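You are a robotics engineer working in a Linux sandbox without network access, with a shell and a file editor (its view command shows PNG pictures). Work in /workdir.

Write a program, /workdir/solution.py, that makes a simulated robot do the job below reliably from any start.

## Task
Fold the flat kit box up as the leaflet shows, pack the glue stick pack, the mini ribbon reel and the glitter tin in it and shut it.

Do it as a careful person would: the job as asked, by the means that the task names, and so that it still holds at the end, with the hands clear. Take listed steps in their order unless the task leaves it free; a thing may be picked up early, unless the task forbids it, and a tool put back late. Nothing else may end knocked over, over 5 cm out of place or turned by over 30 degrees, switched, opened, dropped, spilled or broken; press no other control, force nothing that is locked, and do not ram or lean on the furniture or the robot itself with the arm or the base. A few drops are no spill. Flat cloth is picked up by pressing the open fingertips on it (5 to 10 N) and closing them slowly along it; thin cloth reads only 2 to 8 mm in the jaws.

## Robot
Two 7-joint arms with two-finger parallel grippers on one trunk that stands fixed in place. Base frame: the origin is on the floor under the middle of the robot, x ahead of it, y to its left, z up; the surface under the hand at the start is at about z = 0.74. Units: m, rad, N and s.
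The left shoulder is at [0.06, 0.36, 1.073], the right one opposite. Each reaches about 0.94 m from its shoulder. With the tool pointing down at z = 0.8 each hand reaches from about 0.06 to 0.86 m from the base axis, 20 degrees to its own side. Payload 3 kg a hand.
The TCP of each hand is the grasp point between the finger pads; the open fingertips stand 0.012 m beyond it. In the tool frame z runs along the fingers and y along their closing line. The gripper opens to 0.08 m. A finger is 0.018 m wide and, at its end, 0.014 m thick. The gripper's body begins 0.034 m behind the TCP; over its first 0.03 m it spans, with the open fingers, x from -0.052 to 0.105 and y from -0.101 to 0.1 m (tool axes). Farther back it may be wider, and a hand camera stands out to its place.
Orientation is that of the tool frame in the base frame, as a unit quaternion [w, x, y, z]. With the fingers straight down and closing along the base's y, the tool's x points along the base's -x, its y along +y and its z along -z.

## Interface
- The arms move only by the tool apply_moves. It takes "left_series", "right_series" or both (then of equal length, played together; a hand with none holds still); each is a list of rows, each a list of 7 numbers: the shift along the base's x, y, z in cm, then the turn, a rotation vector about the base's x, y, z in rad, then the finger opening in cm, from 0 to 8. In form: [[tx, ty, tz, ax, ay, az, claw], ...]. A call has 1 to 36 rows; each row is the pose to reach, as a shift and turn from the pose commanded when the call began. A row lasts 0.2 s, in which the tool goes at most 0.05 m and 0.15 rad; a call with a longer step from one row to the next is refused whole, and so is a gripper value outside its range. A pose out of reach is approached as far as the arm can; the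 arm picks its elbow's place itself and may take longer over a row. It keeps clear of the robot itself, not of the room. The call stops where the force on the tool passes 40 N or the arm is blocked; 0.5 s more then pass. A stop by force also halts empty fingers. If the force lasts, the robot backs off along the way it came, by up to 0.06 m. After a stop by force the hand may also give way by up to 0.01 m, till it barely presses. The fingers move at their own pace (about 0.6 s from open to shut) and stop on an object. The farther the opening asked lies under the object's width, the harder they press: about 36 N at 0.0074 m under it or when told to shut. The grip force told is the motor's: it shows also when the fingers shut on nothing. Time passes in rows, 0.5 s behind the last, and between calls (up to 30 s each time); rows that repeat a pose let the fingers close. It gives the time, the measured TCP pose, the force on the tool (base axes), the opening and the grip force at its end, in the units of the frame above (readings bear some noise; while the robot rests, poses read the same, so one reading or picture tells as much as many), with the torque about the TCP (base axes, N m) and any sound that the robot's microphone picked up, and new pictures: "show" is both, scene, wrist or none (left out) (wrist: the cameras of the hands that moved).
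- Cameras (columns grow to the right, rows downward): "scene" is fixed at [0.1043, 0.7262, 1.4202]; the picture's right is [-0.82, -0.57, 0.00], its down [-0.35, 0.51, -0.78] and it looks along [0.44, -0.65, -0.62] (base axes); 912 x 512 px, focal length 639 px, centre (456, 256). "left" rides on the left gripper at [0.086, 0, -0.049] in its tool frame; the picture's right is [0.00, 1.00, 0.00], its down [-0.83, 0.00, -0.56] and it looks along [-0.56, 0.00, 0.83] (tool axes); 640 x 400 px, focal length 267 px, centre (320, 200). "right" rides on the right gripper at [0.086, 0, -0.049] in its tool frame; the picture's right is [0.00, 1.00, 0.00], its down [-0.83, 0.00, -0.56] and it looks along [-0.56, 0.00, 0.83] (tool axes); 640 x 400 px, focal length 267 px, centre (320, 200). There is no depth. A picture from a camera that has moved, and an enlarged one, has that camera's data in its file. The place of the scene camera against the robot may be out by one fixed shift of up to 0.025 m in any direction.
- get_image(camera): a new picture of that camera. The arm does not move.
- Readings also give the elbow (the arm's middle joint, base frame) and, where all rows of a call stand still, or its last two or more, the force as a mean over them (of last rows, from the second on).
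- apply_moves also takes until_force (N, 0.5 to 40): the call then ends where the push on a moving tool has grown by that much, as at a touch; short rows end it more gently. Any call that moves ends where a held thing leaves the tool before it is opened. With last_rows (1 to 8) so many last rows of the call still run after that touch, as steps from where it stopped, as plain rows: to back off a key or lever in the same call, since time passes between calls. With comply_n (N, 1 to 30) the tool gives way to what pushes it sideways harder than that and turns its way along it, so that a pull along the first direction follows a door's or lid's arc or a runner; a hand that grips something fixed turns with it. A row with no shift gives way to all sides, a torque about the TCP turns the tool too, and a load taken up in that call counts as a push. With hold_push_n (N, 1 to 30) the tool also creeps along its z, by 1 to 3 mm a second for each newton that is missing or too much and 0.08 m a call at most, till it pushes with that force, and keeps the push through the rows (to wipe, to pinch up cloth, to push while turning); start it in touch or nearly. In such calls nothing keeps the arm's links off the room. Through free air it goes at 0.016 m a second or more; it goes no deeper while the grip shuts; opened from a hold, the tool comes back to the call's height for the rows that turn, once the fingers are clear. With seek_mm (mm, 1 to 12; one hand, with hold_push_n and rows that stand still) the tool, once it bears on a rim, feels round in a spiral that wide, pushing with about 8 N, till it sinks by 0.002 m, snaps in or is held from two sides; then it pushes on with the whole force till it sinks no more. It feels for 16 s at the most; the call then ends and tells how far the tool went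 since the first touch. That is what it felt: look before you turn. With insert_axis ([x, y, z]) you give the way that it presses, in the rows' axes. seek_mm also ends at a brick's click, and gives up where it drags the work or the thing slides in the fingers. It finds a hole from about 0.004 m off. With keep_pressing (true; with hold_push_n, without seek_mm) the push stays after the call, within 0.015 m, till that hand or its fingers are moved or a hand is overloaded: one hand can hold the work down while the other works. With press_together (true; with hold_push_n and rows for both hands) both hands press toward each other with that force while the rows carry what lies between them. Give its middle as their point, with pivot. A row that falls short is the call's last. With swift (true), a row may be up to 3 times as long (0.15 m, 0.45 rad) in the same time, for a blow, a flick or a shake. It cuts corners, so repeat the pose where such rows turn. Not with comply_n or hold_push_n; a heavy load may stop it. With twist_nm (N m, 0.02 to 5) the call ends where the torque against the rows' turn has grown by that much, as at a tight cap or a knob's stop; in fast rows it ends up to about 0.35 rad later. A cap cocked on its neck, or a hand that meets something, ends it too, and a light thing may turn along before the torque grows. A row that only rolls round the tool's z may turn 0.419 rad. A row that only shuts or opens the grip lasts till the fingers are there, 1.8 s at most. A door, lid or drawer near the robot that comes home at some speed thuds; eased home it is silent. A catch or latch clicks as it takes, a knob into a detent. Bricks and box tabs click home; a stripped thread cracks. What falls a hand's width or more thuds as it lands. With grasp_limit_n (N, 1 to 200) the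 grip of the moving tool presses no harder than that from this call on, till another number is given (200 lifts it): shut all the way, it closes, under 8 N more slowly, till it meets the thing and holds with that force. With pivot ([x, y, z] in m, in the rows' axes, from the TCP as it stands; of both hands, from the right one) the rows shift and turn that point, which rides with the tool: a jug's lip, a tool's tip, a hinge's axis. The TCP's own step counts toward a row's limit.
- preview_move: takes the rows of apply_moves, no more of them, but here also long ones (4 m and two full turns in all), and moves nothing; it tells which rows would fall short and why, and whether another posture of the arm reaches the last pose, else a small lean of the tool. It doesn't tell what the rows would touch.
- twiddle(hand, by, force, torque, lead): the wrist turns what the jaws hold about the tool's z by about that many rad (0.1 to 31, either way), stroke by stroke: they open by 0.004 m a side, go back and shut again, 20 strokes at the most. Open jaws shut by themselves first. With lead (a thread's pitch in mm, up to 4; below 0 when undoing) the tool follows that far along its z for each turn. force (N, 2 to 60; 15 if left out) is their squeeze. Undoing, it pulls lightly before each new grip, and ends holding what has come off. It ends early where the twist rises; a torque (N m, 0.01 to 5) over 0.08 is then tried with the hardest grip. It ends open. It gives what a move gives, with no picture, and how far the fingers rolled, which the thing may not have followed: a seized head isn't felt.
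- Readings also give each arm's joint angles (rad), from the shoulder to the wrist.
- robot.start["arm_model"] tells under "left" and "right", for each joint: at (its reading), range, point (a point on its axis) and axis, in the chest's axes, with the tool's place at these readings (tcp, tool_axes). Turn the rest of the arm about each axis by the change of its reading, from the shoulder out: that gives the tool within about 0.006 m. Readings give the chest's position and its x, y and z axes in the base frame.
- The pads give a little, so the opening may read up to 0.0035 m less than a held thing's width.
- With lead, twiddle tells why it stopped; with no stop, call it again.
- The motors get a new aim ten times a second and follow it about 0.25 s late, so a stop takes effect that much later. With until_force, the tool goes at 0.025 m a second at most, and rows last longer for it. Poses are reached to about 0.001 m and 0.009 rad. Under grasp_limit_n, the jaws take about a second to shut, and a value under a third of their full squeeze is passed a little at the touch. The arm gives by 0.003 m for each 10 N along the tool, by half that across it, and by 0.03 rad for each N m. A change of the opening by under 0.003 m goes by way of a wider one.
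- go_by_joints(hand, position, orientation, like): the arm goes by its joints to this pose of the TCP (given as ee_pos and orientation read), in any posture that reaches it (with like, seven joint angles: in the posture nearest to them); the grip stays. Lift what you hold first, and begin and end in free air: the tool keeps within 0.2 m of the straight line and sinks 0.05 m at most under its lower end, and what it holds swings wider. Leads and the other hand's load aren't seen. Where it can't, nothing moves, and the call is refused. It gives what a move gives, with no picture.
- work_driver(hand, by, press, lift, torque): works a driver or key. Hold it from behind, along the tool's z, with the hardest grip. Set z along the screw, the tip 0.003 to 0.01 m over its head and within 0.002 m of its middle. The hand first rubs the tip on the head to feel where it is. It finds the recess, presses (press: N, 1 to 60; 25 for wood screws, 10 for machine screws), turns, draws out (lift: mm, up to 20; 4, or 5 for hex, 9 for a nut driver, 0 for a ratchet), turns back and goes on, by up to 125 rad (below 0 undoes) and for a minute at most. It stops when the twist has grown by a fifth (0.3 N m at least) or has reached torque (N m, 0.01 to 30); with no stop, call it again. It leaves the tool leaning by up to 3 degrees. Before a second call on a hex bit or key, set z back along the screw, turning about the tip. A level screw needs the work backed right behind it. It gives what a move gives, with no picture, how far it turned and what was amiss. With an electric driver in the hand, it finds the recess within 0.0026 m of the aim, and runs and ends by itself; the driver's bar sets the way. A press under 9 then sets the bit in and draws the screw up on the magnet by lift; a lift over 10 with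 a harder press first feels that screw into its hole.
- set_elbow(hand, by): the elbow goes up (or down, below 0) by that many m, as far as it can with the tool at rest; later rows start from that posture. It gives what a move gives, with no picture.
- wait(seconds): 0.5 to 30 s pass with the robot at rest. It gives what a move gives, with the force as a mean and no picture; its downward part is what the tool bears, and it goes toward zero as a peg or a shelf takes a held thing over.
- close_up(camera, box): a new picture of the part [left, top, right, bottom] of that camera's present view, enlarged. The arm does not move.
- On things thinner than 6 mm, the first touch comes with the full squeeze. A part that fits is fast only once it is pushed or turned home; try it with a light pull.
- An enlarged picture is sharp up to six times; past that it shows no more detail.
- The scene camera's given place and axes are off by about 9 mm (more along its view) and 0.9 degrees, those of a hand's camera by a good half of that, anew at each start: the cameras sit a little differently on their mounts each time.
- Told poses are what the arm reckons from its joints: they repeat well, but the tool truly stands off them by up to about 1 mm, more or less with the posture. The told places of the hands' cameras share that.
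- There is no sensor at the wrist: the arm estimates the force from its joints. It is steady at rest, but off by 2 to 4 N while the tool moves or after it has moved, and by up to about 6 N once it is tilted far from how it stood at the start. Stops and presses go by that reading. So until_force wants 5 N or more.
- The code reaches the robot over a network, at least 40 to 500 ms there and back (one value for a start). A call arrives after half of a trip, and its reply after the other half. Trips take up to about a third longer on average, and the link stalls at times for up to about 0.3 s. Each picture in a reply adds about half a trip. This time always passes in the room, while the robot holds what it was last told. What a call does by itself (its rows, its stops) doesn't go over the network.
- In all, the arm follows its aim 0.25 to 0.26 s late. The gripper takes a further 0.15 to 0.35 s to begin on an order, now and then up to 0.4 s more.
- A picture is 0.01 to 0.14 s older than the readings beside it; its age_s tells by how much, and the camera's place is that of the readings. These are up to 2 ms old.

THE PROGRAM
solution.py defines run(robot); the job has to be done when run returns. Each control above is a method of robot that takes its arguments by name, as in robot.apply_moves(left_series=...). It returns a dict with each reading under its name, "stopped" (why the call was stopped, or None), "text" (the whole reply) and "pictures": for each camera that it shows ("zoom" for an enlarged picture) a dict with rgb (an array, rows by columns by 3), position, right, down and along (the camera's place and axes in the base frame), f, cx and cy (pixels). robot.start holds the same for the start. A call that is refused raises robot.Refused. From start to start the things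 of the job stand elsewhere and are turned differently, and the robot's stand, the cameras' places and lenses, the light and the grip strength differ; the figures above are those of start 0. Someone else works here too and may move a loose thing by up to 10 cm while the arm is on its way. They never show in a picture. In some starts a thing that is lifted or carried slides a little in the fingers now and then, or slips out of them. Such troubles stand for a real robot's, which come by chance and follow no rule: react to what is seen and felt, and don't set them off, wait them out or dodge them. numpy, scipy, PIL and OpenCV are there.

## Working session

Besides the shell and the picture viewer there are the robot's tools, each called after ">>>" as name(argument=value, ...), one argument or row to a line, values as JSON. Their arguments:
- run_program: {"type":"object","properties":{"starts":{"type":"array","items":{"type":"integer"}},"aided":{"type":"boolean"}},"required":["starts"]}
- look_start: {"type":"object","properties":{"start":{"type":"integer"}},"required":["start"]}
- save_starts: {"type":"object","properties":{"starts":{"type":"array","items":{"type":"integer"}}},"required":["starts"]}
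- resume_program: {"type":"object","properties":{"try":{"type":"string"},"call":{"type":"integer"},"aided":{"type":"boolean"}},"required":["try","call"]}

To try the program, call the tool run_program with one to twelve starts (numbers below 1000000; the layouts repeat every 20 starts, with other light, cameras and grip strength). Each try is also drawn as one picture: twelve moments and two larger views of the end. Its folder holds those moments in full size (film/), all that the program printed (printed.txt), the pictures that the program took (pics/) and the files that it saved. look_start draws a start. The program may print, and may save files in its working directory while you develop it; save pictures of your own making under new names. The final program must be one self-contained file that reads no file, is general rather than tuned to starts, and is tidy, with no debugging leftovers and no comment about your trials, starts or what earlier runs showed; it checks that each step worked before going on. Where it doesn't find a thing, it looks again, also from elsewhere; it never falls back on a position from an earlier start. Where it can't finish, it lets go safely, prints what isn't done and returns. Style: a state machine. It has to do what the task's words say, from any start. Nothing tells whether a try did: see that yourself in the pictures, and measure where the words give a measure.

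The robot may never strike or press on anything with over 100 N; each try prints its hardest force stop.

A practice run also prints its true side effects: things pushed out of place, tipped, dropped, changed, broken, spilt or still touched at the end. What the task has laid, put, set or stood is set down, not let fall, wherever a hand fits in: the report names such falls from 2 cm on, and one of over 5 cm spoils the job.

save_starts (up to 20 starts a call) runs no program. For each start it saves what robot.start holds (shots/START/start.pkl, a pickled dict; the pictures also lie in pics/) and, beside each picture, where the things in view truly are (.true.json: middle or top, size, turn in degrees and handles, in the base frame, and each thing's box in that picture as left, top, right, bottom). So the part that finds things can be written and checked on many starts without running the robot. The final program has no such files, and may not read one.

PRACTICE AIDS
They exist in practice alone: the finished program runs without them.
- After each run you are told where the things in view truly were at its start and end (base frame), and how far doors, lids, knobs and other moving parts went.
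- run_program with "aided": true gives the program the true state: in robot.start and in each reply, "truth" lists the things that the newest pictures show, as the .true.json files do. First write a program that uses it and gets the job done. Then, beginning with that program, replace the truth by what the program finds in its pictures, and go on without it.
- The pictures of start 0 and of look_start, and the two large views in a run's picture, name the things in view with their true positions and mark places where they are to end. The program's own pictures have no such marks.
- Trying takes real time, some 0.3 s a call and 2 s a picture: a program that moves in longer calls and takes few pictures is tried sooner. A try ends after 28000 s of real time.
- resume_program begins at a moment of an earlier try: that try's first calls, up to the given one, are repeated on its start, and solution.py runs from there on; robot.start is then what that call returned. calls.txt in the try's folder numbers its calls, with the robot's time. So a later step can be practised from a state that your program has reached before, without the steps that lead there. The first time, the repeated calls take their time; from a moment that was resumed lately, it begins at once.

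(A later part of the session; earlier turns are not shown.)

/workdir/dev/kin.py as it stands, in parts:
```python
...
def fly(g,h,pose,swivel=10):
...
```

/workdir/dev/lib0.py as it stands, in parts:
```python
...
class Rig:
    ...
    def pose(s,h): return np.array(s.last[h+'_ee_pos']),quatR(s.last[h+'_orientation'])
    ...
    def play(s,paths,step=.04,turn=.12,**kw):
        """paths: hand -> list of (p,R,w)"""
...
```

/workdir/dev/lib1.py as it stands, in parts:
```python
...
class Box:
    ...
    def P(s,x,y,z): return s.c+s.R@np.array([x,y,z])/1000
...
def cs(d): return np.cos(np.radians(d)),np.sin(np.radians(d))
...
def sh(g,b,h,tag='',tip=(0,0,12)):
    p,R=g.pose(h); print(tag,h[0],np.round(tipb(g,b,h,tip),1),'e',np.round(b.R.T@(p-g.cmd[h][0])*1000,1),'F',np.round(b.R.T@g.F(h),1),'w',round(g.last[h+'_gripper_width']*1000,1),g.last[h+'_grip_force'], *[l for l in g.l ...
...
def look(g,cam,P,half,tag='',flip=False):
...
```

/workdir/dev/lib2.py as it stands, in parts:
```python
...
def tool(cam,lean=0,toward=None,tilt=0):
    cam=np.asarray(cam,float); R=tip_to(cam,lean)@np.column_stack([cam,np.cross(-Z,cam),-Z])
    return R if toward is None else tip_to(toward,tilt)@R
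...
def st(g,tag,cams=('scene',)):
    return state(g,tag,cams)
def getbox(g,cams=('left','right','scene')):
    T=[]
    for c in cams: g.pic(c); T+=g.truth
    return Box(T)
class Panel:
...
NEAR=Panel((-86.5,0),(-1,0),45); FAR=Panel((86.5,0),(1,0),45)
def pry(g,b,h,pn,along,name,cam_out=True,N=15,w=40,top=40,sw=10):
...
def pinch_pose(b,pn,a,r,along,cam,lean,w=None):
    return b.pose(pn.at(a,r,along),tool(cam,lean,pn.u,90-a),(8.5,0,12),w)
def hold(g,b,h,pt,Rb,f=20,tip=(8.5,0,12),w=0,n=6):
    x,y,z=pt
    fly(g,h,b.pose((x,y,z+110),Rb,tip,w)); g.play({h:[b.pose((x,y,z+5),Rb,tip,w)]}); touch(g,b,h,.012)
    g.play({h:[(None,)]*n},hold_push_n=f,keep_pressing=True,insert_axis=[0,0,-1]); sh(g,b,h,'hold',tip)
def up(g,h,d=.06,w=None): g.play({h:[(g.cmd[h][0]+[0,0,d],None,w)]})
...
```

```bash
cd /workdir; ls dev; cat dev/lib0.py dev/lib1.py dev/lib2.py dev/kin.py; cat dev/p10.py; cat dev/mk dev/last
```

```text
kin.py
last
layout.py
lib0.py
lib1.py
lib2.py
mk
ortho.py
p1.py
p10.py
p2.py
p3.py
p4.py
p5.py
p6.py
p7.py
p8.py
p9.py
import numpy as np, pickle, cv2
from PIL import Image
from scipy.spatial.transform import Rotation as Rot
np.set_printoptions(precision=4,suppress=True,linewidth=200)
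def unit(v):
    v=np.asarray(v,float); return v/np.linalg.norm(v)
def quatR(q): return Rot.from_quat([q[1],q[2],q[3],q[0]]).as_matrix()
def rot(axis,deg): return Rot.from_rotvec(unit(axis)*np.radians(deg)).as_matrix()
DOWN=np.diag([-1.,1,-1])
def frame(z,y):
    z=unit(z); y=np.asarray(y,float); y=unit(y-z*(y@z)); return np.column_stack([np.cross(y,z),y,z])
STRICT=True
class Abort(Exception): pass
def run(robot):
    try: main(robot)
    except Abort: print('ABORT')
class Rig:
    def __init__(s,robot):
        s.r=robot; s.last=robot.start; s.cmd={}
        for h in('left','right'):
            s.sync(h); s.cmd[h][2]=s.last[h+'_gripper_width']*(s.last[h+'_grip_force']<5)
    def pose(s,h): return np.array(s.last[h+'_ee_pos']),quatR(s.last[h+'_orientation'])
    def sync(s,h):
        p,R=s.pose(h); w=s.cmd[h][2] if h in s.cmd else .08
        s.cmd[h]=[p,R,w]
    def F(s,h): return np.array(s.last[h+'_contact_force'])
    def play(s,paths,step=.04,turn=.12,**kw):
        """paths: hand -> list of (p,R,w)"""
        n=max(len(v) for v in paths.values())
        cur={h:list(s.cmd[h]) for h in paths}; seq={h:[] for h in paths}
        for i in range(n):
            tg={}; k=1
            for h,v in paths.items():
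                t=v[min(i,len(v)-1)]; t=[cur[h][j] if j>=len(t) or t[j] is None else t[j] for j in range(3)]
                t[0]=np.asarray(t[0],float)
                rv=Rot.from_matrix(t[1]@cur[h][1].T).as_rotvec(); tg[h]=(t,rv)
                k=max(k,int(np.ceil(np.linalg.norm(t[0]-cur[h][0])/step-1e-6)),int(np.ceil(np.linalg.norm(rv)/turn-1e-6)))
            for h,(t,rv) in tg.items():
                for j in range(1,k+1):
                    a=j/k; seq[h].append((cur[h][0]+a*(t[0]-cur[h][0]),Rot.from_rotvec(a*rv).as_matrix()@cur[h][1],cur[h][2]+a*(t[2]-cur[h][2])))
                cur[h]=t
        N=len(next(iter(seq.values())))
        i=0
        while i<N:
            m=min(36,N-i)
            for h in seq:
                for j in range(m):
                    if np.linalg.norm(Rot.from_matrix(seq[h][i+j][1]@s.cmd[h][1].T).as_rotvec())>2.9: m=j;break
            a={}
            for h in seq:
                p0,R0,_=s.cmd[h]
                a[h+'_series']=[[*map(float,(p-p0)*100),*map(float,Rot.from_matrix(R@R0.T).as_rotvec()),float(min(8,max(0,w*100)))] for p,R,w in seq[h][i:i+m]]
            k2=dict(kw)
            if i+m<N: k2.pop('show',None)
            s.last=s.r.apply_moves(**a,**k2)
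            for h in seq: s.cmd[h]=list(seq[h][i+m-1])
            notes=[l for l in s.last['text'].split('\n') if not l.startswith(('time','left_','right_','chest','left joints allow','right joints allow','stops so far'))]
            s.notes=notes
            if notes and 'changed by as much' not in notes[0]: print('NOTE',[n[:220] for n in notes])
            short=any('short' in n for n in notes)
            if s.last['stopped'] or short or 'hold_push_n' in kw or 'comply_n' in kw:
                for h in seq: s.sync(h)
                if short and STRICT: raise Abort()
                if s.last['stopped'] or short: break
            i+=m
        return s.last
    def go(s,h,p=None,R=None,w=None,**kw): return s.play({h:[(p,R,w)]},**kw)
    def show(s,tag=''):
        o=tag
        for h in('left','right'):
            p,R=s.pose(h)
            o+=f" | {h[0]} p{p} e{np.round((p-s.cmd[h][0])*1000,1)} F{s.F(h)} w{s.last[h+'_gripper_width']}"
        print(o)
    def joints(s):
        print([s.last[h+'_joint angles'] for h in('left','right')])
    def pic(s,cam,name=None,box=None):
        r=s.r.get_image(camera=cam) if box is None else s.r.close_up(camera=cam,box=box)
        p=r['pictures']['zoom' if box is not None else cam]
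        if name: pickle.dump(p,open(name+'.pkl','wb')); Image.fromarray(p['rgb']).save(name+'.png')
        s.truth=r.get('truth')
        return p
CAM=np.array([.086,0,-.049]); CALONG=unit([-.56,0,.83])
def cam_pose(pos,along,right):
    along=unit(along); right=np.asarray(right,float); right=unit(right-along*(right@along)); down=np.cross(along,right)
    T=np.column_stack([[0,1,0],np.cross(CALONG,[0,1,0]),CALONG])
    R=np.column_stack([right,down,along])@T.T
    return np.asarray(pos)-R@CAM,R
TZ=.74
PIV={'left side':(-86.5,0),'right side':(86.5,0),'front wall':(0,-81.5),'back wall':(0,81.5)}
def tmap(tr): return {t['name'].replace('flat kit box','').strip():t for t in tr}
class Box:
    def __init__(s,tr): s.update(tr)
    def update(s,tr):
        T=tmap(tr)
        if '' not in T: print('box not seen'); return
        c=np.array(T['']['centre']); yaw=np.radians(T['']['yaw'])
        A=[(0,0)];Bp=[c[:2]]
        for n,q in PIV.items():
            if n in T: A.append(q); Bp.append(T[n]['pivot'][:2])
        for n,q in {'lid':(0,126.5),'lid flap':(0,279),'wall top':(0,-126.5),'inner wall':(0,-133.5)}.items():
            par={'lid':['back wall'],'lid flap':['back wall','lid'],'wall top':['front wall'],'inner wall':['front wall','wall top']}[n]
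            if n in T and all(k in T and abs(T[k]['now'])<1 for k in par): A.append(q); Bp.append(T[n]['pivot'][:2])
        A=np.array(A)/1000;Bp=np.array(Bp)
        if len(A)>2:
            a=A-A.mean(0);b=Bp-Bp.mean(0); y2=np.arctan2((a[:,0]*b[:,1]-a[:,1]*b[:,0]).sum(),(a*b).sum())
            yaw=np.clip(y2,yaw-.0087,yaw+.0087)
        s.yaw=yaw; s.R=rot([0,0,1],np.degrees(yaw)); s.c=np.r_[Bp.mean(0)-s.R[:2,:2]@A.mean(0),TZ]
    def P(s,x,y,z): return s.c+s.R@np.array([x,y,z])/1000
    def inv(s,p): return s.R.T@(np.asarray(p)-s.c)*1000
    def pose(s,pt,Rb,tip=(0,0,12),w=None):
        R=s.R@Rb; return (s.P(*pt)-R@np.array(tip)/1000,R,None if w is None else w/1000)
SH={'left side':'L','right side':'R','left front ear':'lf','right front ear':'rf','left back ear':'lb','right back ear':'rb','front wall':'F','wall top':'T','inner wall':'I','back wall':'B','lid':'Lid','left lid wing':'lw','right lid wing':'rw','lid flap':'fl'}
def state(g,tag='',cams=('scene',),name=None):
    T={}
    for c in cams:
        g.pic(c,name); T.update(tmap(g.truth))
    g.T=T
    b=T.get('',{})
    print('##',tag,b.get('centre'),b.get('yaw'),b.get('tilt'),' '.join(f"{v}={T[k]['now']:.0f}" for k,v in SH.items() if k in T))
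    return T
def Rx(d): return rot([1,0,0],d)
def Ry(d): return rot([0,1,0],d)
def Rz(d): return rot([0,0,1],d)
def cs(d): return np.cos(np.radians(d)),np.sin(np.radians(d))
_log=open('log.txt','a')
NC=[0]
def print(*a):
    _log.write(' '.join(str(x) for x in a)+'\n'); _log.flush()
def tipb(g,b,h,tip=(0,0,12)):
    p,R=g.pose(h); return b.inv(p+R@np.array(tip)/1000)
def sh(g,b,h,tag='',tip=(0,0,12)):
    p,R=g.pose(h); print(tag,h[0],np.round(tipb(g,b,h,tip),1),'e',np.round(b.R.T@(p-g.cmd[h][0])*1000,1),'F',np.round(b.R.T@g.F(h),1),'w',round(g.last[h+'_gripper_width']*1000,1),g.last[h+'_grip_force'], *[l for l in g.last['text'].split('\n') if 'sound' in l or 'hear' in l])
def touch(g,b,h,depth=.015,f=6):
    g.go(h,g.cmd[h][0]-[0,0,depth],until_force=f)
def hold(g,b,h,pt,Rb,press=.003,tip=(0,0,12),w=0):
    x,y,z=pt
    g.play({h:[b.pose((x,y,z+15),Rb,tip,w)]}); touch(g,b,h,.025)
    g.go(h,g.cmd[h][0]-[0,0,press]); sh(g,b,h,'hold',tip)
def proj(pic,P):
    d=np.asarray(P,float)-pic['position']; z=d@pic['along']
    return np.stack([pic['cx']+pic['f']*(d@pic['right'])/z,pic['cy']+pic['f']*(d@pic['down'])/z],-1)
_sheet=[]
def look(g,cam,P,half,tag='',flip=False):
    if cam=='scene': pic=g.r.start['pictures']['scene']
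    else:
        p,R=g.pose(cam); pic=dict(position=p+R@CAM,along=R@CALONG,right=R[:,1],down=R@np.cross(CALONG,[0,1,0]),f=267,cx=320,cy=200)
    u=proj(pic,P); k=half*pic['f']/np.linalg.norm(P-pic['position'])
    W,H=2*pic['cx'],2*pic['cy']
    bx=[max(0,u[0]-k),max(0,u[1]-k*H/W),min(W,u[0]+k),min(H,u[1]+k*H/W)]
    im=g.pic(cam,None,[int(v) for v in bx])['rgb']
    im=cv2.resize(im[::-1,::-1].copy() if flip else im,(512,int(512*H/W) if cam=='scene' else 320),interpolation=cv2.INTER_AREA)
    im=np.vstack([im,np.zeros((320-im.shape[0],512,3),np.uint8)]); cv2.putText(im,str(tag),(5,20),0,.6,(255,255,0),2)
    _sheet.append(im); L=_sheet+[im*0]*(-len(_sheet)%3)
    Image.fromarray(np.vstack([np.hstack(L[i:i+3]) for i in range(0,len(L),3)])).save('sheet.png')
    T=tmap(g.truth); g.T=T; b=T.get('',{})
    print('##',tag,b.get('centre'),b.get('yaw'),b.get('tilt'),' '.join(f"{v}={T[k]['now']:.0f}" for k,v in SH.items() if k in T))
def hold(g,b,h,pt,Rb,f=20,tip=(0,0,12),w=0,n=6):
    x,y,z=pt
    g.play({h:[b.pose((x,y,z+10),Rb,tip,w)]}); touch(g,b,h,.025)
    g.play({h:[(None,)]*n},hold_push_n=f,keep_pressing=True,insert_axis=[0,0,-1]); sh(g,b,h,'hold',tip)
Z=np.array([0,0,1.]); X=np.array([1.,0,0]); Y=np.array([0,1.,0])
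def tip_to(d,a): return rot(np.cross(Z,d),a)
def tool(cam,lean=0,toward=None,tilt=0):
    cam=np.asarray(cam,float); R=tip_to(cam,lean)@np.column_stack([cam,np.cross(-Z,cam),-Z])
    return R if toward is None else tip_to(toward,tilt)@R
def touch(g,b,h,depth=.015,f=6,d=(0,0,-1)):
    g.play({h:[(g.cmd[h][0]+b.R@np.array(d)*depth,)]},step=.002,until_force=f)
    return g.last['stopped'] is not None
def st(g,tag,cams=('scene',)):
    return state(g,tag,cams)
def getbox(g,cams=('left','right','scene')):
    T=[]
    for c in cams: g.pic(c); T+=g.truth
    return Box(T)
class Panel:
    def __init__(s,o,u,L): s.o=np.array([*o,1.5]); s.u=np.array([*u,0.]); s.L=L
    def at(s,a,r,along=(0,0,0)):
        c,sn=cs(a); return s.o+np.asarray(along,float)+r*(c*s.u+sn*Z)
NEAR=Panel((-86.5,0),(-1,0),45); FAR=Panel((86.5,0),(1,0),45)
def pry(g,b,h,pn,along,name,cam_out=True,N=15,w=40,top=40,sw=10):
    R=tool(pn.u,0) if cam_out else tool(-pn.u,0); tip=(-9 if cam_out else 9,0,12); L=pn.L
    o=pn.o*[1,1,0]+along; u=b.R@pn.u
    P=lambda r,z: b.pose(o+r*pn.u+z*Z,R,tip,w)
    fly(g,h,P(L+7,110),sw)
    for k in range(4):
        g.play({h:[P(L+7,5)]}); touch(g,b,h,.010)
        touch(g,b,h,.024,6,-pn.u); sh(g,b,h,'edge',tip)
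        p0=g.cmd[h][0].copy()
        rows=[(p0,)]*8+[(p0+L/1000*((cs(a)[0]-1)*u+cs(a)[1]*Z),) for a in np.arange(3,top+1,3.5)]
        g.play({h:rows},hold_push_n=N,insert_axis=list(-u)); sh(g,b,h,'s1',tip); ok=g.F(h)@u>6
        if g.last['stopped']: raise Abort()
        p=g.cmd[h][0]; g.play({h:[(p+Z*(0 if ok else .005),),(P(L+12,30)[0],),(None,)]}); g.sync(h); T=st(g,'rel1',(h,))
        if ok: return
    raise Abort()
def lift(g,b,h,pn,along,cam,lean,name,top=95):
    R=tool(cam,lean,pn.u,2.7); sg=np.sign(R[:,1]@pn.u); tip=(8.5,40*sg,12); L=pn.L
    o=pn.o*[1,1,0]+along
    P=lambda r,z,w=80: b.pose(o+r*pn.u+z*Z,R,tip,w)
    z0=4
    up(g,h,.08); fly(g,h,P(L+8,110)); g.play({h:[P(L+8,z0)]})
    A=(15,20,30,40,50,60,70,80,88,top)
    g.play({h:[P(L-4,z0)]+[P(L*cs(a)[0]+1.5*cs(a)[1]-np.interp(a,(15,30,50,70),(7,6,4,2)),max(z0,L*cs(a)[1]-5)) for a in A]},step=.008); sh(g,b,h,'s2',tip); st(g,'s2',(h,))
def pinch_pose(b,pn,a,r,along,cam,lean,w=None):
    return b.pose(pn.at(a,r,along),tool(cam,lean,pn.u,90-a),(8.5,0,12),w)
def hold(g,b,h,pt,Rb,f=20,tip=(8.5,0,12),w=0,n=6):
    x,y,z=pt
    fly(g,h,b.pose((x,y,z+110),Rb,tip,w)); g.play({h:[b.pose((x,y,z+5),Rb,tip,w)]}); touch(g,b,h,.012)
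    g.play({h:[(None,)]*n},hold_push_n=f,keep_pressing=True,insert_axis=[0,0,-1]); sh(g,b,h,'hold',tip)
def up(g,h,d=.06,w=None): g.play({h:[(g.cmd[h][0]+[0,0,d],None,w)]})
def take(g,b,h,pn,along,cam,lean,r=28):
    R=tool(cam,lean); sg=np.sign(R[:,1]@pn.u)
    g.play({h:[b.pose(pn.at(90,r,along),R,(8.5,40*sg,12),80),b.pose(pn.at(90,r,along),R,(8.5,10*sg,12),20),pinch_pose(b,pn,90,r,along,cam,lean,0),(None,),(None,)]},step=.01); sh(g,b,h,'pinch')
    if g.last[h+'_gripper_width']<.001: raise Abort()
from scipy.optimize import least_squares
class Kin:
    def __init__(s,start,h):
        m=start['arm_model'][h]; A=np.array(start['chest axes']).T; c=np.array(start['chest position'])
        s.at=np.array(m['at']); s.lim=np.array(m['range']); s.pt=np.array(m['point'])@A.T+c; s.ax=np.array(m['axis'])@A.T
        s.ax/=np.linalg.norm(s.ax,axis=1)[:,None]
        s.tcp=A@m['tcp']+c; s.R0=A@np.array(m['tool_axes']).T; s.side=1 if h=='left' else -1
    def fk(s,q):
        R=np.eye(3); t=np.zeros(3); pts=[]
        for Ri,p in zip(Rot.from_rotvec(s.ax*(q-s.at)[:,None]).as_matrix(),s.pt):
            pts.append(R@p+t); t=t+R@(p-Ri@p); R=R@Ri
        return R@s.tcp+t,R@s.R0,np.array(pts)
    def swivel(s,pts):
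        a=unit(pts[4]-pts[0]); up=unit(np.array([0,0,1.])-a*a[2]); e=pts[3]-pts[0]
        return np.arctan2(s.side*e@np.cross(up,a),e@up)
    def ik(s,p,R,swivel=10):
        d=p-s.pt[0]; az=np.arctan2(d[1],d[0]); yaw=np.arctan2(-R[1,1]*0-R[0,1],R[1,1])
        j7=s.side*(yaw-az); j7=(j7-s.lim[6].mean()+np.pi)%(2*np.pi)-np.pi+s.lim[6].mean()
        q0=np.clip([-s.side*az,.4,0,2.1,0,.7,j7],s.lim[:,0]+.16,s.lim[:,1]-.16)
        def res(q):
            pp,RR,pts=s.fk(q)
            return np.r_[(pp-p)*100,Rot.from_matrix(RR@R.T).as_rotvec()*20,(s.swivel(pts)-np.radians(swivel))*.5,.03*(q-q0)]
        r=least_squares(res,q0,bounds=(s.lim[:,0]+.15,s.lim[:,1]-.15),max_nfev=60)
        return r.x,np.linalg.norm(r.fun[:6])
def Rquat(R):
    x,y,z,w=Rot.from_matrix(R).as_quat(); return [float(w),float(x),float(y),float(z)]
def fly(g,h,pose,swivel=10):
    p,R,w=pose
    q,e=Kin(START,h).ik(p,R,swivel)
    if e>.1: print('IK err',e)
    try: g.last=g.r.go_by_joints(hand=h,position=[float(v) for v in p],orientation=Rquat(R),like=[float(v) for v in q])
    except g.r.Refused as ex: print('REFUSED',h,str(ex)[:200]); raise Abort()
    g.cmd[h][0]=np.array(p); g.cmd[h][1]=R
    if g.last['stopped']: print('FLY',g.last['stopped']); raise Abort()
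    print('fly',h[0],np.round(q,2),'got',np.round(g.last[h+'_joint angles'],2),'e',np.round((g.pose(h)[0]-p)*1000,1))
    if w is not None: g.play({h:[(None,None,w)]})
START=pickle.load(open('/workdir/shots/1/start.pkl','rb'))
def main(robot):
    g=Rig(robot); b=getbox(g)
    up(g,'left',.08,.08)
    al=-30*Y
    fly(g,'left',b.pose((120,150,150),tool(-X,0),w=40))
    g.play({'right':[pinch_pose(b,NEAR,a,28,al,-Y,20) for a in (90,100,110,118,123)]+[(None,)]}); sh(g,b,'right','over')
    b=getbox(g)
    pry(g,b,'left',FAR,30*Y,'right side',False,N=18); b=getbox(g,('left',))
    g.play({'right':[pinch_pose(b,NEAR,a,28,al,-Y,20) for a in (118,110,100,90)]+[(None,)]})
    al=15*Y
    lift(g,b,'left',FAR,al,Y,20,'right side')
    take(g,b,'left',FAR,al,Y,20)
    g.play({'left':[pinch_pose(b,FAR,a,28,al,Y,20) for a in (90,100,110,118,123)]+[(None,)]}); sh(g,b,'left','over'); st(g,'over',('left',))
    g.play({'left':[pinch_pose(b,FAR,80,28,al,Y,20),(None,None,.04)]}); up(g,'left'); st(g,'end',('left','scene'))
#!/bin/sh
cd /workdir; cat dev/lib0.py dev/lib1.py dev/lib2.py dev/kin.py "$@" > solution.py; python3 -m py_compile solution.py
#!/bin/bash
ls -d /workdir/runs/*/ | sort -V | tail -${1:-1}
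```

>>> resume_program(
  try="031_start1",
  call=38,
  aided=true,
)

```text
start 1: the program ran to its end; ended at 122 s after 39 calls; force stops 1, the hardest at 40 N; side effects: kit box left side is still touched; picture: runs/032_start1/film.png
truly, at the start (base frame, m): flat kit box middle [0.463, 0.198, 0.741], turned -1.0 degrees; glue stick pack middle [0.617, -0.156, 0.752], turned 163.0 degrees; flat kit box inside top [0.463, 0.2, 0.743], turned -1.0 degrees; mini ribbon reel middle [0.581, -0.303, 0.753], turned 174.0 degrees; glitter tin middle [0.567, -0.217, 0.753], turned 149.0 degrees; box leaflet middle [0.797, 0.219, 0.873], turned -96.0 degrees; order tray middle [0.59, -0.226, 0.746], turned 159.0 degrees; flat kit box right side middle [0.572, 0.197, 0.741], turned to 0.0 degrees (shut 90.0, open 0.0); flat kit box right back ear middle [0.572, 0.301, 0.741], turned to 0.0 degrees (shut 90.0, open 0.0); flat kit box right front ear middle [0.57, 0.091, 0.741], turned to -0.0 degrees (shut 90.0, open 0.0); flat kit box back wall middle [0.464, 0.303, 0.741], turned to -0.0 degrees (shut 90.0, open 0.0); flat kit box front wall middle [0.461, 0.094, 0.741], turned to -0.0 degrees (shut 90.0, open 0.0); flat kit box right lid wing middle [0.564, 0.404, 0.741], turned to 0.0 degrees (shut 90.0, open 0.0); flat kit box wall top middle [0.461, 0.068, 0.741], turned to -0.0 degrees (shut 90.0, open 0.0); flat kit box inner wall middle [0.461, 0.043, 0.741], turned to -0.0 degrees (shut 90.0, open 0.0); purple t-shirt middle [0.832, -0.255, 0.776], its own corners (two of the hem, then the upper outer ends) [[0.832, -0.175, 0.742], [0.843, -0.248, 0.742], [0.74, -0.302, 0.741], [0.915, -0.2, 0.741]], the middle of its top edge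 [0.819, -0.337, 0.745], 19% lying open
truly, at the end (base frame, m): flat kit box middle [0.427, 0.199, 0.741], turned 1.0 degrees; glue stick pack middle [0.617, -0.156, 0.752], turned 163.0 degrees; flat kit box inside top [0.427, 0.201, 0.743], turned 1.0 degrees; mini ribbon reel middle [0.581, -0.303, 0.753], turned 174.0 degrees; glitter tin middle [0.567, -0.217, 0.753], turned 149.0 degrees; flat kit box left side middle [0.341, 0.198, 0.764], turned to 90.6 degrees (shut 90.0, open 0.0); flat kit box right side middle [0.524, 0.2, 0.762], turned to 62.4 degrees (shut 90.0, open 0.0); flat kit box left front ear middle [0.342, 0.091, 0.764], turned to 0.0 degrees (shut 90.0, open 0.0); flat kit box right back ear middle [0.522, 0.304, 0.761], turned to 0.0 degrees (shut 90.0, open 0.0); flat kit box front wall middle [0.428, 0.095, 0.742], turned to 0.1 degrees (shut 90.0, open 0.0); flat kit box wall top middle [0.429, 0.069, 0.742], turned to -0.0 degrees (shut 90.0, open 0.0); flat kit box right front ear middle [0.525, 0.094, 0.761], turned to 0.1 degrees (shut 90.0, open 0.0); flat kit box inner wall middle [0.429, 0.043, 0.742], turned to -0.0 degrees (shut 90.0, open 0.0); flat kit box back wall middle [0.425, 0.303, 0.741], turned to 0.0 degrees (shut 90.0, open 0.0); flat kit box right lid wing middle [0.523, 0.407, 0.742], turned to 0.2 degrees (shut 90.0, open 0.0); flat kit box lid middle [0.424, 0.402, 0.741], turned to -0.0 degrees (shut 90.0, open 0.0)
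truly, parts that move: flat kit box right side turns from 90 (shut) to 0 (open) degrees: 0 at the start, 0 to 121.2 on the way, 62.4 at the end; flat kit box right back ear turns from 90 (shut) to 0 (open) degrees: 0 at the start, 0 to 0.1 on the way, 0 at the end; flat kit box right front ear turns from 90 (shut) to 0 (open) degrees: -0 at the start, -0 to 0.1 on the way, 0.1 at the end; flat kit box back wall turns from 90 (shut) to 0 (open) degrees: -0 at the start, -0.1 to 0.4 on the way, 0 at the end; flat kit box front wall turns from 90 (shut) to 0 (open) degrees: -0 at the start, -0 to 0.1 on the way, 0.1 at the end; flat kit box right lid wing turns from 90 (shut) to 0 (open) degrees: 0 at the start, 0 to 0.2 on the way, 0.2 at the end; flat kit box wall top turns from 90 (shut) to 0 (open) degrees: -0 at the start, -0 to -0 on the way, -0 at the end; flat kit box inner wall turns from 90 (shut) to 0 (open) degrees: -0 at the start, -0 to -0 on the way, -0 at the end
```

```bash
cd /workdir; cut -c1-200 $(dev/last)log.txt | sed 's/ lf=.*//'; cat $(dev/last)calls.txt | tail -45 | cut -c1-150; cat dev/p8.py
```

```text
fly l [-0.88  0.2   0.89  2.4  -0.26  0.63  0.21] got [-0.79  0.18  0.8   2.4  -0.22  0.62  0.19] e [-0.1  0.4  0.3]
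over r [-69.1 -22.3  28.1] e [ 0.6 -0.3  0.6] F [-2.9  0.9  6.2] w 2.2 38.7
fly l [-0.26  0.36  0.49  2.25 -0.3   0.59  0.45] got [-0.25  0.36  0.48  2.25 -0.29  0.6   0.44] e [ 0.3 -0.   0.2]
NOTE ['stopped in row 4 (left hand): the force on the tool passed its limit at 40 N (the readings are from after the stop); the commanded pose is now the measured one']
edge l [128.4  30.5   0.8] e [0. 0. 0.] F [ 1.5 -0.7  0.1] w 40.0 0.0
s1 l [101.2  29.9  27.9] e [0. 0. 0.] F [ 0.3  0.4 -1.7] w 40.0 0.1
## rel1 [0.434, 0.199, 0.741] 1.0 0 L=123 R=8
edge l [125.3  30.    0.9] e [0. 0. 0.] F [-0.4 -0.2  0.4] w 40.0 0.1
s1 l [99.3 30.9 31. ] e [0. 0. 0.] F [10.1  2.   3.9] w 39.8 0.1
## rel1 [0.432, 0.2, 0.741] 1.0 0 L=124 R=25
fly l [-0.44  0.26  0.67  2.43  0.4   0.5  -1.69] got [-0.47  0.27  0.7   2.44  0.39  0.49 -1.68] e [ 0.4  0.3 -0.4]
s2 l [83.7 15.8 40.8] e [1.5 0.5 0.7] F [ 4.8 -0.4  0.6] w 80.0 0.1
## s2 [0.424, 0.2, 0.743] 1.0 1 L=93 R=84
pinch l [84.7  6.5 33.6] e [-1.7 -0.5  1.2] F [-3.2 -2.3  6.8] w 2.3 39.0
over l [67.8  6.  29.3] e [-1.9 -1.   1.9] F [-1.8 -0.1  4.9] w 2.3 39.2
## over [0.43, 0.199, 0.741] 1.0 0 L=89 R=121
## end [0.427, 0.199, 0.742] 1.0 0 L=91 R=62
33 55.0 s get_image
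34 57.2 s apply_moves
35 58.5 s apply_moves
36 58.6 s get_image
37 58.9 s get_image
38 59.2 s get_image
39 59.5 s get_image
40 59.9 s get_image
41 60.1 s get_image
42 61.3 s apply_moves
43 65.5 s go_by_joints
44 66.8 s apply_moves
45 69.2 s apply_moves
46 69.4 s get_image
47 69.7 s get_image
48 70.0 s get_image
49 72.0 s go_by_joints
50 72.9 s apply_moves
51 74.2 s apply_moves
52 75.6 s apply_moves
53 78.1 s apply_moves
54 82.6 s apply_moves
55 84.1 s apply_moves
56 84.3 s get_image
57 85.3 s apply_moves
58 87.0 s apply_moves
59 89.7 s apply_moves
60 94.2 s apply_moves
61 95.7 s apply_moves
62 96.0 s get_image
63 96.2 s get_image
64 98.6 s apply_moves
65 99.7 s apply_moves
66 103.5 s go_by_joints
67 105.0 s apply_moves
68 106.3 s apply_moves
69 109.4 s apply_moves
70 109.6 s get_image
71 112.0 s apply_moves
72 116.5 s apply_moves
73 116.7 s get_image
74 119.7 s apply_moves
75 120.8 s apply_moves
76 121.0 s get_image
77 121.3 s get_image
def main(robot):
    g=Rig(robot); b=Box(robot.start['truth'])
    hold(g,b,'left',(25,20,3),tool(Y,30),20,w=80)
    pry(g,b,'right',NEAR,-35*Y,'left side'); b=getbox(g,('right',))
    al=-30*Y
    lift(g,b,'right',NEAR,al,-Y,20,'left side')
    take(g,b,'right',NEAR,al,-Y,20)
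    g.play({'left':[(g.cmd['left'][0]+[0,0.02,.04],),b.pose((50,200,150),tool(Y,20))]})
    b=getbox(g)
    g.play({'right':[pinch_pose(b,NEAR,a,28,al,-Y,20) for a in (90,100,110,118,123)]+[(None,)]}); sh(g,b,'right','over'); print(g.last['right_wrist_torque']); st(g,'over',('right',))
    g.play({'right':[pinch_pose(b,NEAR,90,28,al,-Y,20),(None,)]}); print(g.last['right_wrist_torque'])
    b.c=b.c+[-.03,0,0]
    g.play({'right':[pinch_pose(b,NEAR,90,28,al,-Y,20),(None,)]},step=.02)
    b=getbox(g); sh(g,b,'right','moved')
    al=15*Y
    pry(g,b,'left',FAR,30*Y,'right side',False,N=18); b=getbox(g,('left',))
    lift(g,b,'left',FAR,al,Y,20,'right side')
    take(g,b,'left',FAR,al,Y,20)
    g.play({'left':[pinch_pose(b,FAR,a,28,al,Y,20) for a in (90,100,110,118,123)]+[(None,)]}); sh(g,b,'left','over'); st(g,'over',('left',))
    g.play({'left':[pinch_pose(b,FAR,80,28,al,Y,20),(None,None,.04)]}); up(g,'left'); st(g,'end',('left','scene'))
```

View /workdir/runs/032_start1/film.png

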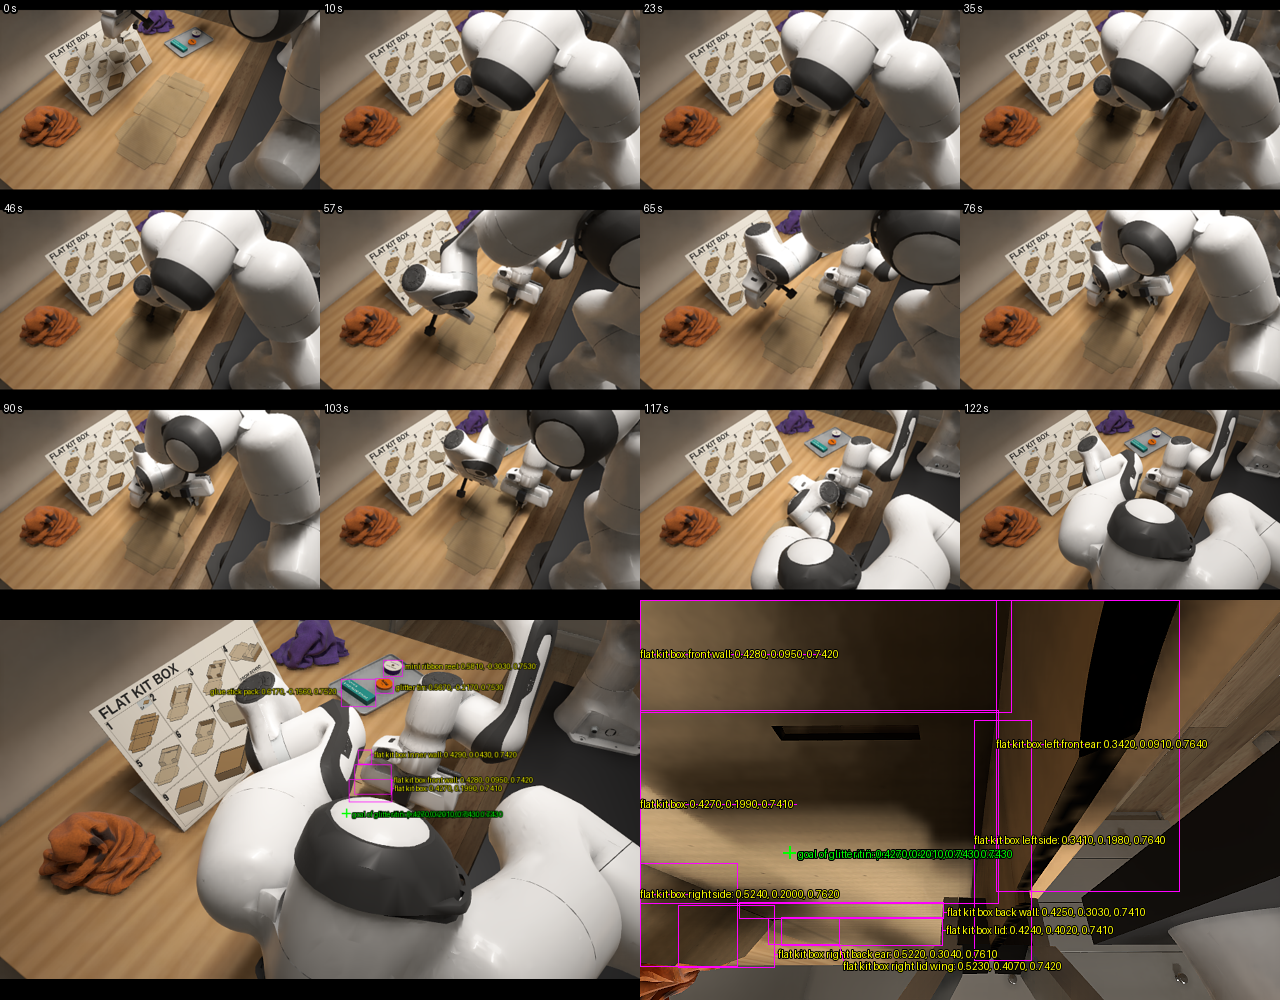

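```bash
cd /workdir; cat >> dev/lib2.py <<'EOF'
def ear(g,b,h,s,e,a,lean=20,wend=14,z=20):
    R=tool(e*Y,lean); sg=-np.sign(R[0,1]*s); w=62
    tip=(0,sg*(w/2+7),12)
    H=np.array([s*(86.5+28*cs(a)[0]),e*(78.5-4),z])
    def C(f,r=35,d=12):
        c,sn=cs(f); return H+np.array([-s*(r*sn-d*c),e*(r*c+d*sn),0])
    p0=C(-18)
    fly(g,h,b.pose(p0+[0,0,100],R,tip,w))
    g.play({h:[b.pose(p0,R,tip,w)]})
    g.play({h:[b.pose(C(f),R,tip,w) for f in range(0,141,20)]},step=.014); sh(g,b,h,'swept',tip); st(g,'swept',(h,))
    q=np.array([s*(88-wend/2),e*(78.5-35),z])
    g.play({h:[b.pose(q,R,(0,0,12),wend),(None,),(None,)]},step=.004); sh(g,b,h,'sq'); st(g,'sq',(h,))
    g.play({h:[(None,None,.05),(None,),(g.cmd[h][0]+[0,0,.09],)]}); st(g,'rest',(h,))
EOF
cat > dev/p11.py <<'EOF'
def main(robot):
    g=Rig(robot); b=getbox(g)
    up(g,'left',.04)
    ear(g,b,'left',1,1,63)
    b=getbox(g)
    ear(g,b,'left',-1,1,90)
    b=getbox(g); st(g,'end',('left','right','scene'))
    look(g,'scene',b.P(0,0,20),.2,'end'); look(g,'left',b.P(0,60,20),.2,'end')
EOF
dev/mk dev/p11.py; sed -i 's/x/x/' dev/last; cat > dev/lg <<'EOF'
#!/bin/bash
cd /workdir; cut -c1-${1:-190} $(dev/last)log.txt | grep -v '^fly' | sed -E 's/ (lf|rf|lb|rb|F|T|I|B|Lid|lw|rw|fl)=-?0\b//g'; tail -1 $(dev/last)calls.txt; tail -5 $(dev/last)printed.txt | cut -c1-250
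EOF
chmod +x dev/lg
```

```text
(no output)
```

>>> resume_program(
  try="032_start1",
  call=77,
  aided=true,
)

```text
start 1: the program ran to its end; ended at 156 s after 33 calls; force stops 1, the hardest at 40 N; side effects: kit box left side is still touched; picture: runs/033_start1/film.png
truly, at the start (base frame, m): flat kit box middle [0.463, 0.198, 0.741], turned -1.0 degrees; glue stick pack middle [0.617, -0.156, 0.752], turned 163.0 degrees; flat kit box inside top [0.463, 0.2, 0.743], turned -1.0 degrees; mini ribbon reel middle [0.581, -0.303, 0.753], turned 174.0 degrees; glitter tin middle [0.567, -0.217, 0.753], turned 149.0 degrees; box leaflet middle [0.797, 0.219, 0.873], turned -96.0 degrees; order tray middle [0.59, -0.226, 0.746], turned 159.0 degrees; flat kit box right side middle [0.572, 0.197, 0.741], turned to 0.0 degrees (shut 90.0, open 0.0); flat kit box right back ear middle [0.572, 0.301, 0.741], turned to 0.0 degrees (shut 90.0, open 0.0); flat kit box right front ear middle [0.57, 0.091, 0.741], turned to -0.0 degrees (shut 90.0, open 0.0); flat kit box back wall middle [0.464, 0.303, 0.741], turned to -0.0 degrees (shut 90.0, open 0.0); flat kit box front wall middle [0.461, 0.094, 0.741], turned to -0.0 degrees (shut 90.0, open 0.0); flat kit box right lid wing middle [0.564, 0.404, 0.741], turned to 0.0 degrees (shut 90.0, open 0.0); flat kit box wall top middle [0.461, 0.068, 0.741], turned to -0.0 degrees (shut 90.0, open 0.0); flat kit box inner wall middle [0.461, 0.043, 0.741], turned to -0.0 degrees (shut 90.0, open 0.0); purple t-shirt middle [0.832, -0.255, 0.776], its own corners (two of the hem, then the upper outer ends) [[0.832, -0.175, 0.742], [0.843, -0.248, 0.742], [0.74, -0.302, 0.741], [0.915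, -0.2, 0.741]], the middle of its top edge [0.819, -0.337, 0.745], 19% lying open
truly, at the end (base frame, m): flat kit box middle [0.427, 0.199, 0.742], turned 1.0 degrees; glue stick pack middle [0.617, -0.156, 0.752], turned 163.0 degrees; flat kit box inside top [0.427, 0.201, 0.743], turned 1.0 degrees; flat kit box left side middle [0.341, 0.198, 0.764], turned to 90.5 degrees (shut 90.0, open 0.0); flat kit box left front ear middle [0.342, 0.091, 0.764], turned to 0.0 degrees (shut 90.0, open 0.0); flat kit box left back ear middle [0.365, 0.276, 0.764], turned to 90.4 degrees (shut 90.0, open 0.0); flat kit box front wall middle [0.428, 0.095, 0.742], turned to 0.1 degrees (shut 90.0, open 0.0); flat kit box wall top middle [0.429, 0.069, 0.742], turned to -0.0 degrees (shut 90.0, open 0.0); flat kit box back wall middle [0.426, 0.303, 0.741], turned to 0.0 degrees (shut 90.0, open 0.0); flat kit box inner wall middle [0.429, 0.043, 0.742], turned to -0.0 degrees (shut 90.0, open 0.0); flat kit box right back ear middle [0.5, 0.278, 0.773], turned to 91.1 degrees (shut 90.0, open 0.0); flat kit box right side middle [0.524, 0.2, 0.762], turned to 62.5 degrees (shut 90.0, open 0.0); flat kit box left lid wing middle [0.325, 0.404, 0.742], turned to 1.1 degrees (shut 90.0, open 0.0); flat kit box right front ear middle [0.525, 0.094, 0.762], turned to 0.0 degrees (shut 90.0, open 0.0); flat kit box lid middle [0.424, 0.402, 0.742], turned to -0.0 degrees (shut 90.0, open 0.0); flat kit box right lid wing middle [0.523, 0.407, 0.742], turned to 0.2 degrees (shut 90.0, open 0.0)
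truly, parts that move: flat kit box right side turns from 90 (shut) to 0 (open) degrees: 0 at the start, 0 to 121.2 on the way, 62.5 at the end; flat kit box right back ear turns from 90 (shut) to 0 (open) degrees: 0 at the start, 0 to 167 on the way, 91.1 at the end; flat kit box right front ear turns from 90 (shut) to 0 (open) degrees: -0 at the start, -0 to 0.1 on the way, 0 at the end; flat kit box back wall turns from 90 (shut) to 0 (open) degrees: -0 at the start, -0.1 to 0.4 on the way, 0 at the end; flat kit box front wall turns from 90 (shut) to 0 (open) degrees: -0 at the start, -0 to 0.1 on the way, 0.1 at the end; flat kit box right lid wing turns from 90 (shut) to 0 (open) degrees: 0 at the start, 0 to 0.2 on the way, 0.2 at the end; flat kit box wall top turns from 90 (shut) to 0 (open) degrees: -0 at the start, -0 to -0 on the way, -0 at the end; flat kit box inner wall turns from 90 (shut) to 0 (open) degrees: -0 at the start, -0 to -0 on the way, -0 at the end
```

```bash
cd /workdir; dev/lg
```

```text
swept l [67.5 55.1 20.2] e [ 0.1 -0.4  0.1] F [ 0.2 -0.3 -0.1] w 62.3 0.4
## swept [0.427, 0.198, 0.741] 0.0 0 L=90 R=59 rb=146
sq l [81.1 43.9 20.4] e [0.1 0.4 0.4] F [ 2.   1.8 -0.8] w 12.7 1.5
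## sq [0.426, 0.198, 0.742] 1.0 0 L=91 R=90 rb=167
## rest [0.427, 0.199, 0.741] 1.0 0 L=91 R=63 rb=91
IK err 5.756288572204893
swept l [-54.7  55.5  19.9] e [ 0.2 -0.   0. ] F [ 0.8  0.4 -1.4] w 61.7 0.2
## swept [0.427, 0.198, 0.741] 1.0 0 L=90 R=62 lb=144 rb=91 lw=1
sq l [-81.7  43.5  20.1] e [-0.7  0.   0.1] F [-0.9 -0.3 -0.6] w 13.8 0.2
## sq [0.427, 0.199, 0.741] 1.0 0 L=91 R=62 lb=167 rb=91 lw=1
## rest [0.427, 0.199, 0.741] 1.0 0 L=90 R=62 lb=90 rb=91 lw=1
## end [0.427, 0.199, 0.742] 1.0 0 L=90 R=62 lb=90 rb=91 lw=1
## end [0.427, 0.199, 0.741] 1.0 0 L=90 R=62 lb=90 rb=91 lw=1
## end [0.427, 0.199, 0.742] 1.0 0 L=90 R=62 lb=90 rb=91 lw=1
110 156.0 s close_up
```

```bash
cd /workdir; cat >> dev/lib2.py <<'EOF'
FRONT=Panel((0,-81.5),(0,-1),95.5)
def release(g,b,h,pn,along,cam,lean,a=78):
    g.play({h:[pinch_pose(b,pn,a,28,along,cam,lean),(None,None,.04)]}); up(g,h,.09)
EOF
cat > dev/p12.py <<'EOF'
def main(robot):
    g=Rig(robot); b=getbox(g)
    release(g,b,'right',NEAR,-30*Y,-Y,20)
    fly(g,'right',b.pose((0,-120,130),tool(-Y,20)))
    b=getbox(g)
    hold(g,b,'left',(0,28,3),tool(Y,10),20,w=80)
    st(g,'held',('left','right'))
    ear(g,b,'right',1,-1,63)
    ear(g,b,'right',-1,-1,68)
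    b=getbox(g); st(g,'end',('left','right','scene'))
    pry(g,b,'right',FRONT,0*X,'front',True,N=10,w=20,top=38)
    look(g,'scene',b.P(0,0,20),.2,'end'); look(g,'right',b.P(0,-100,20),.2,'end')
EOF
dev/mk dev/p12.py
```

```text
(no output)
```

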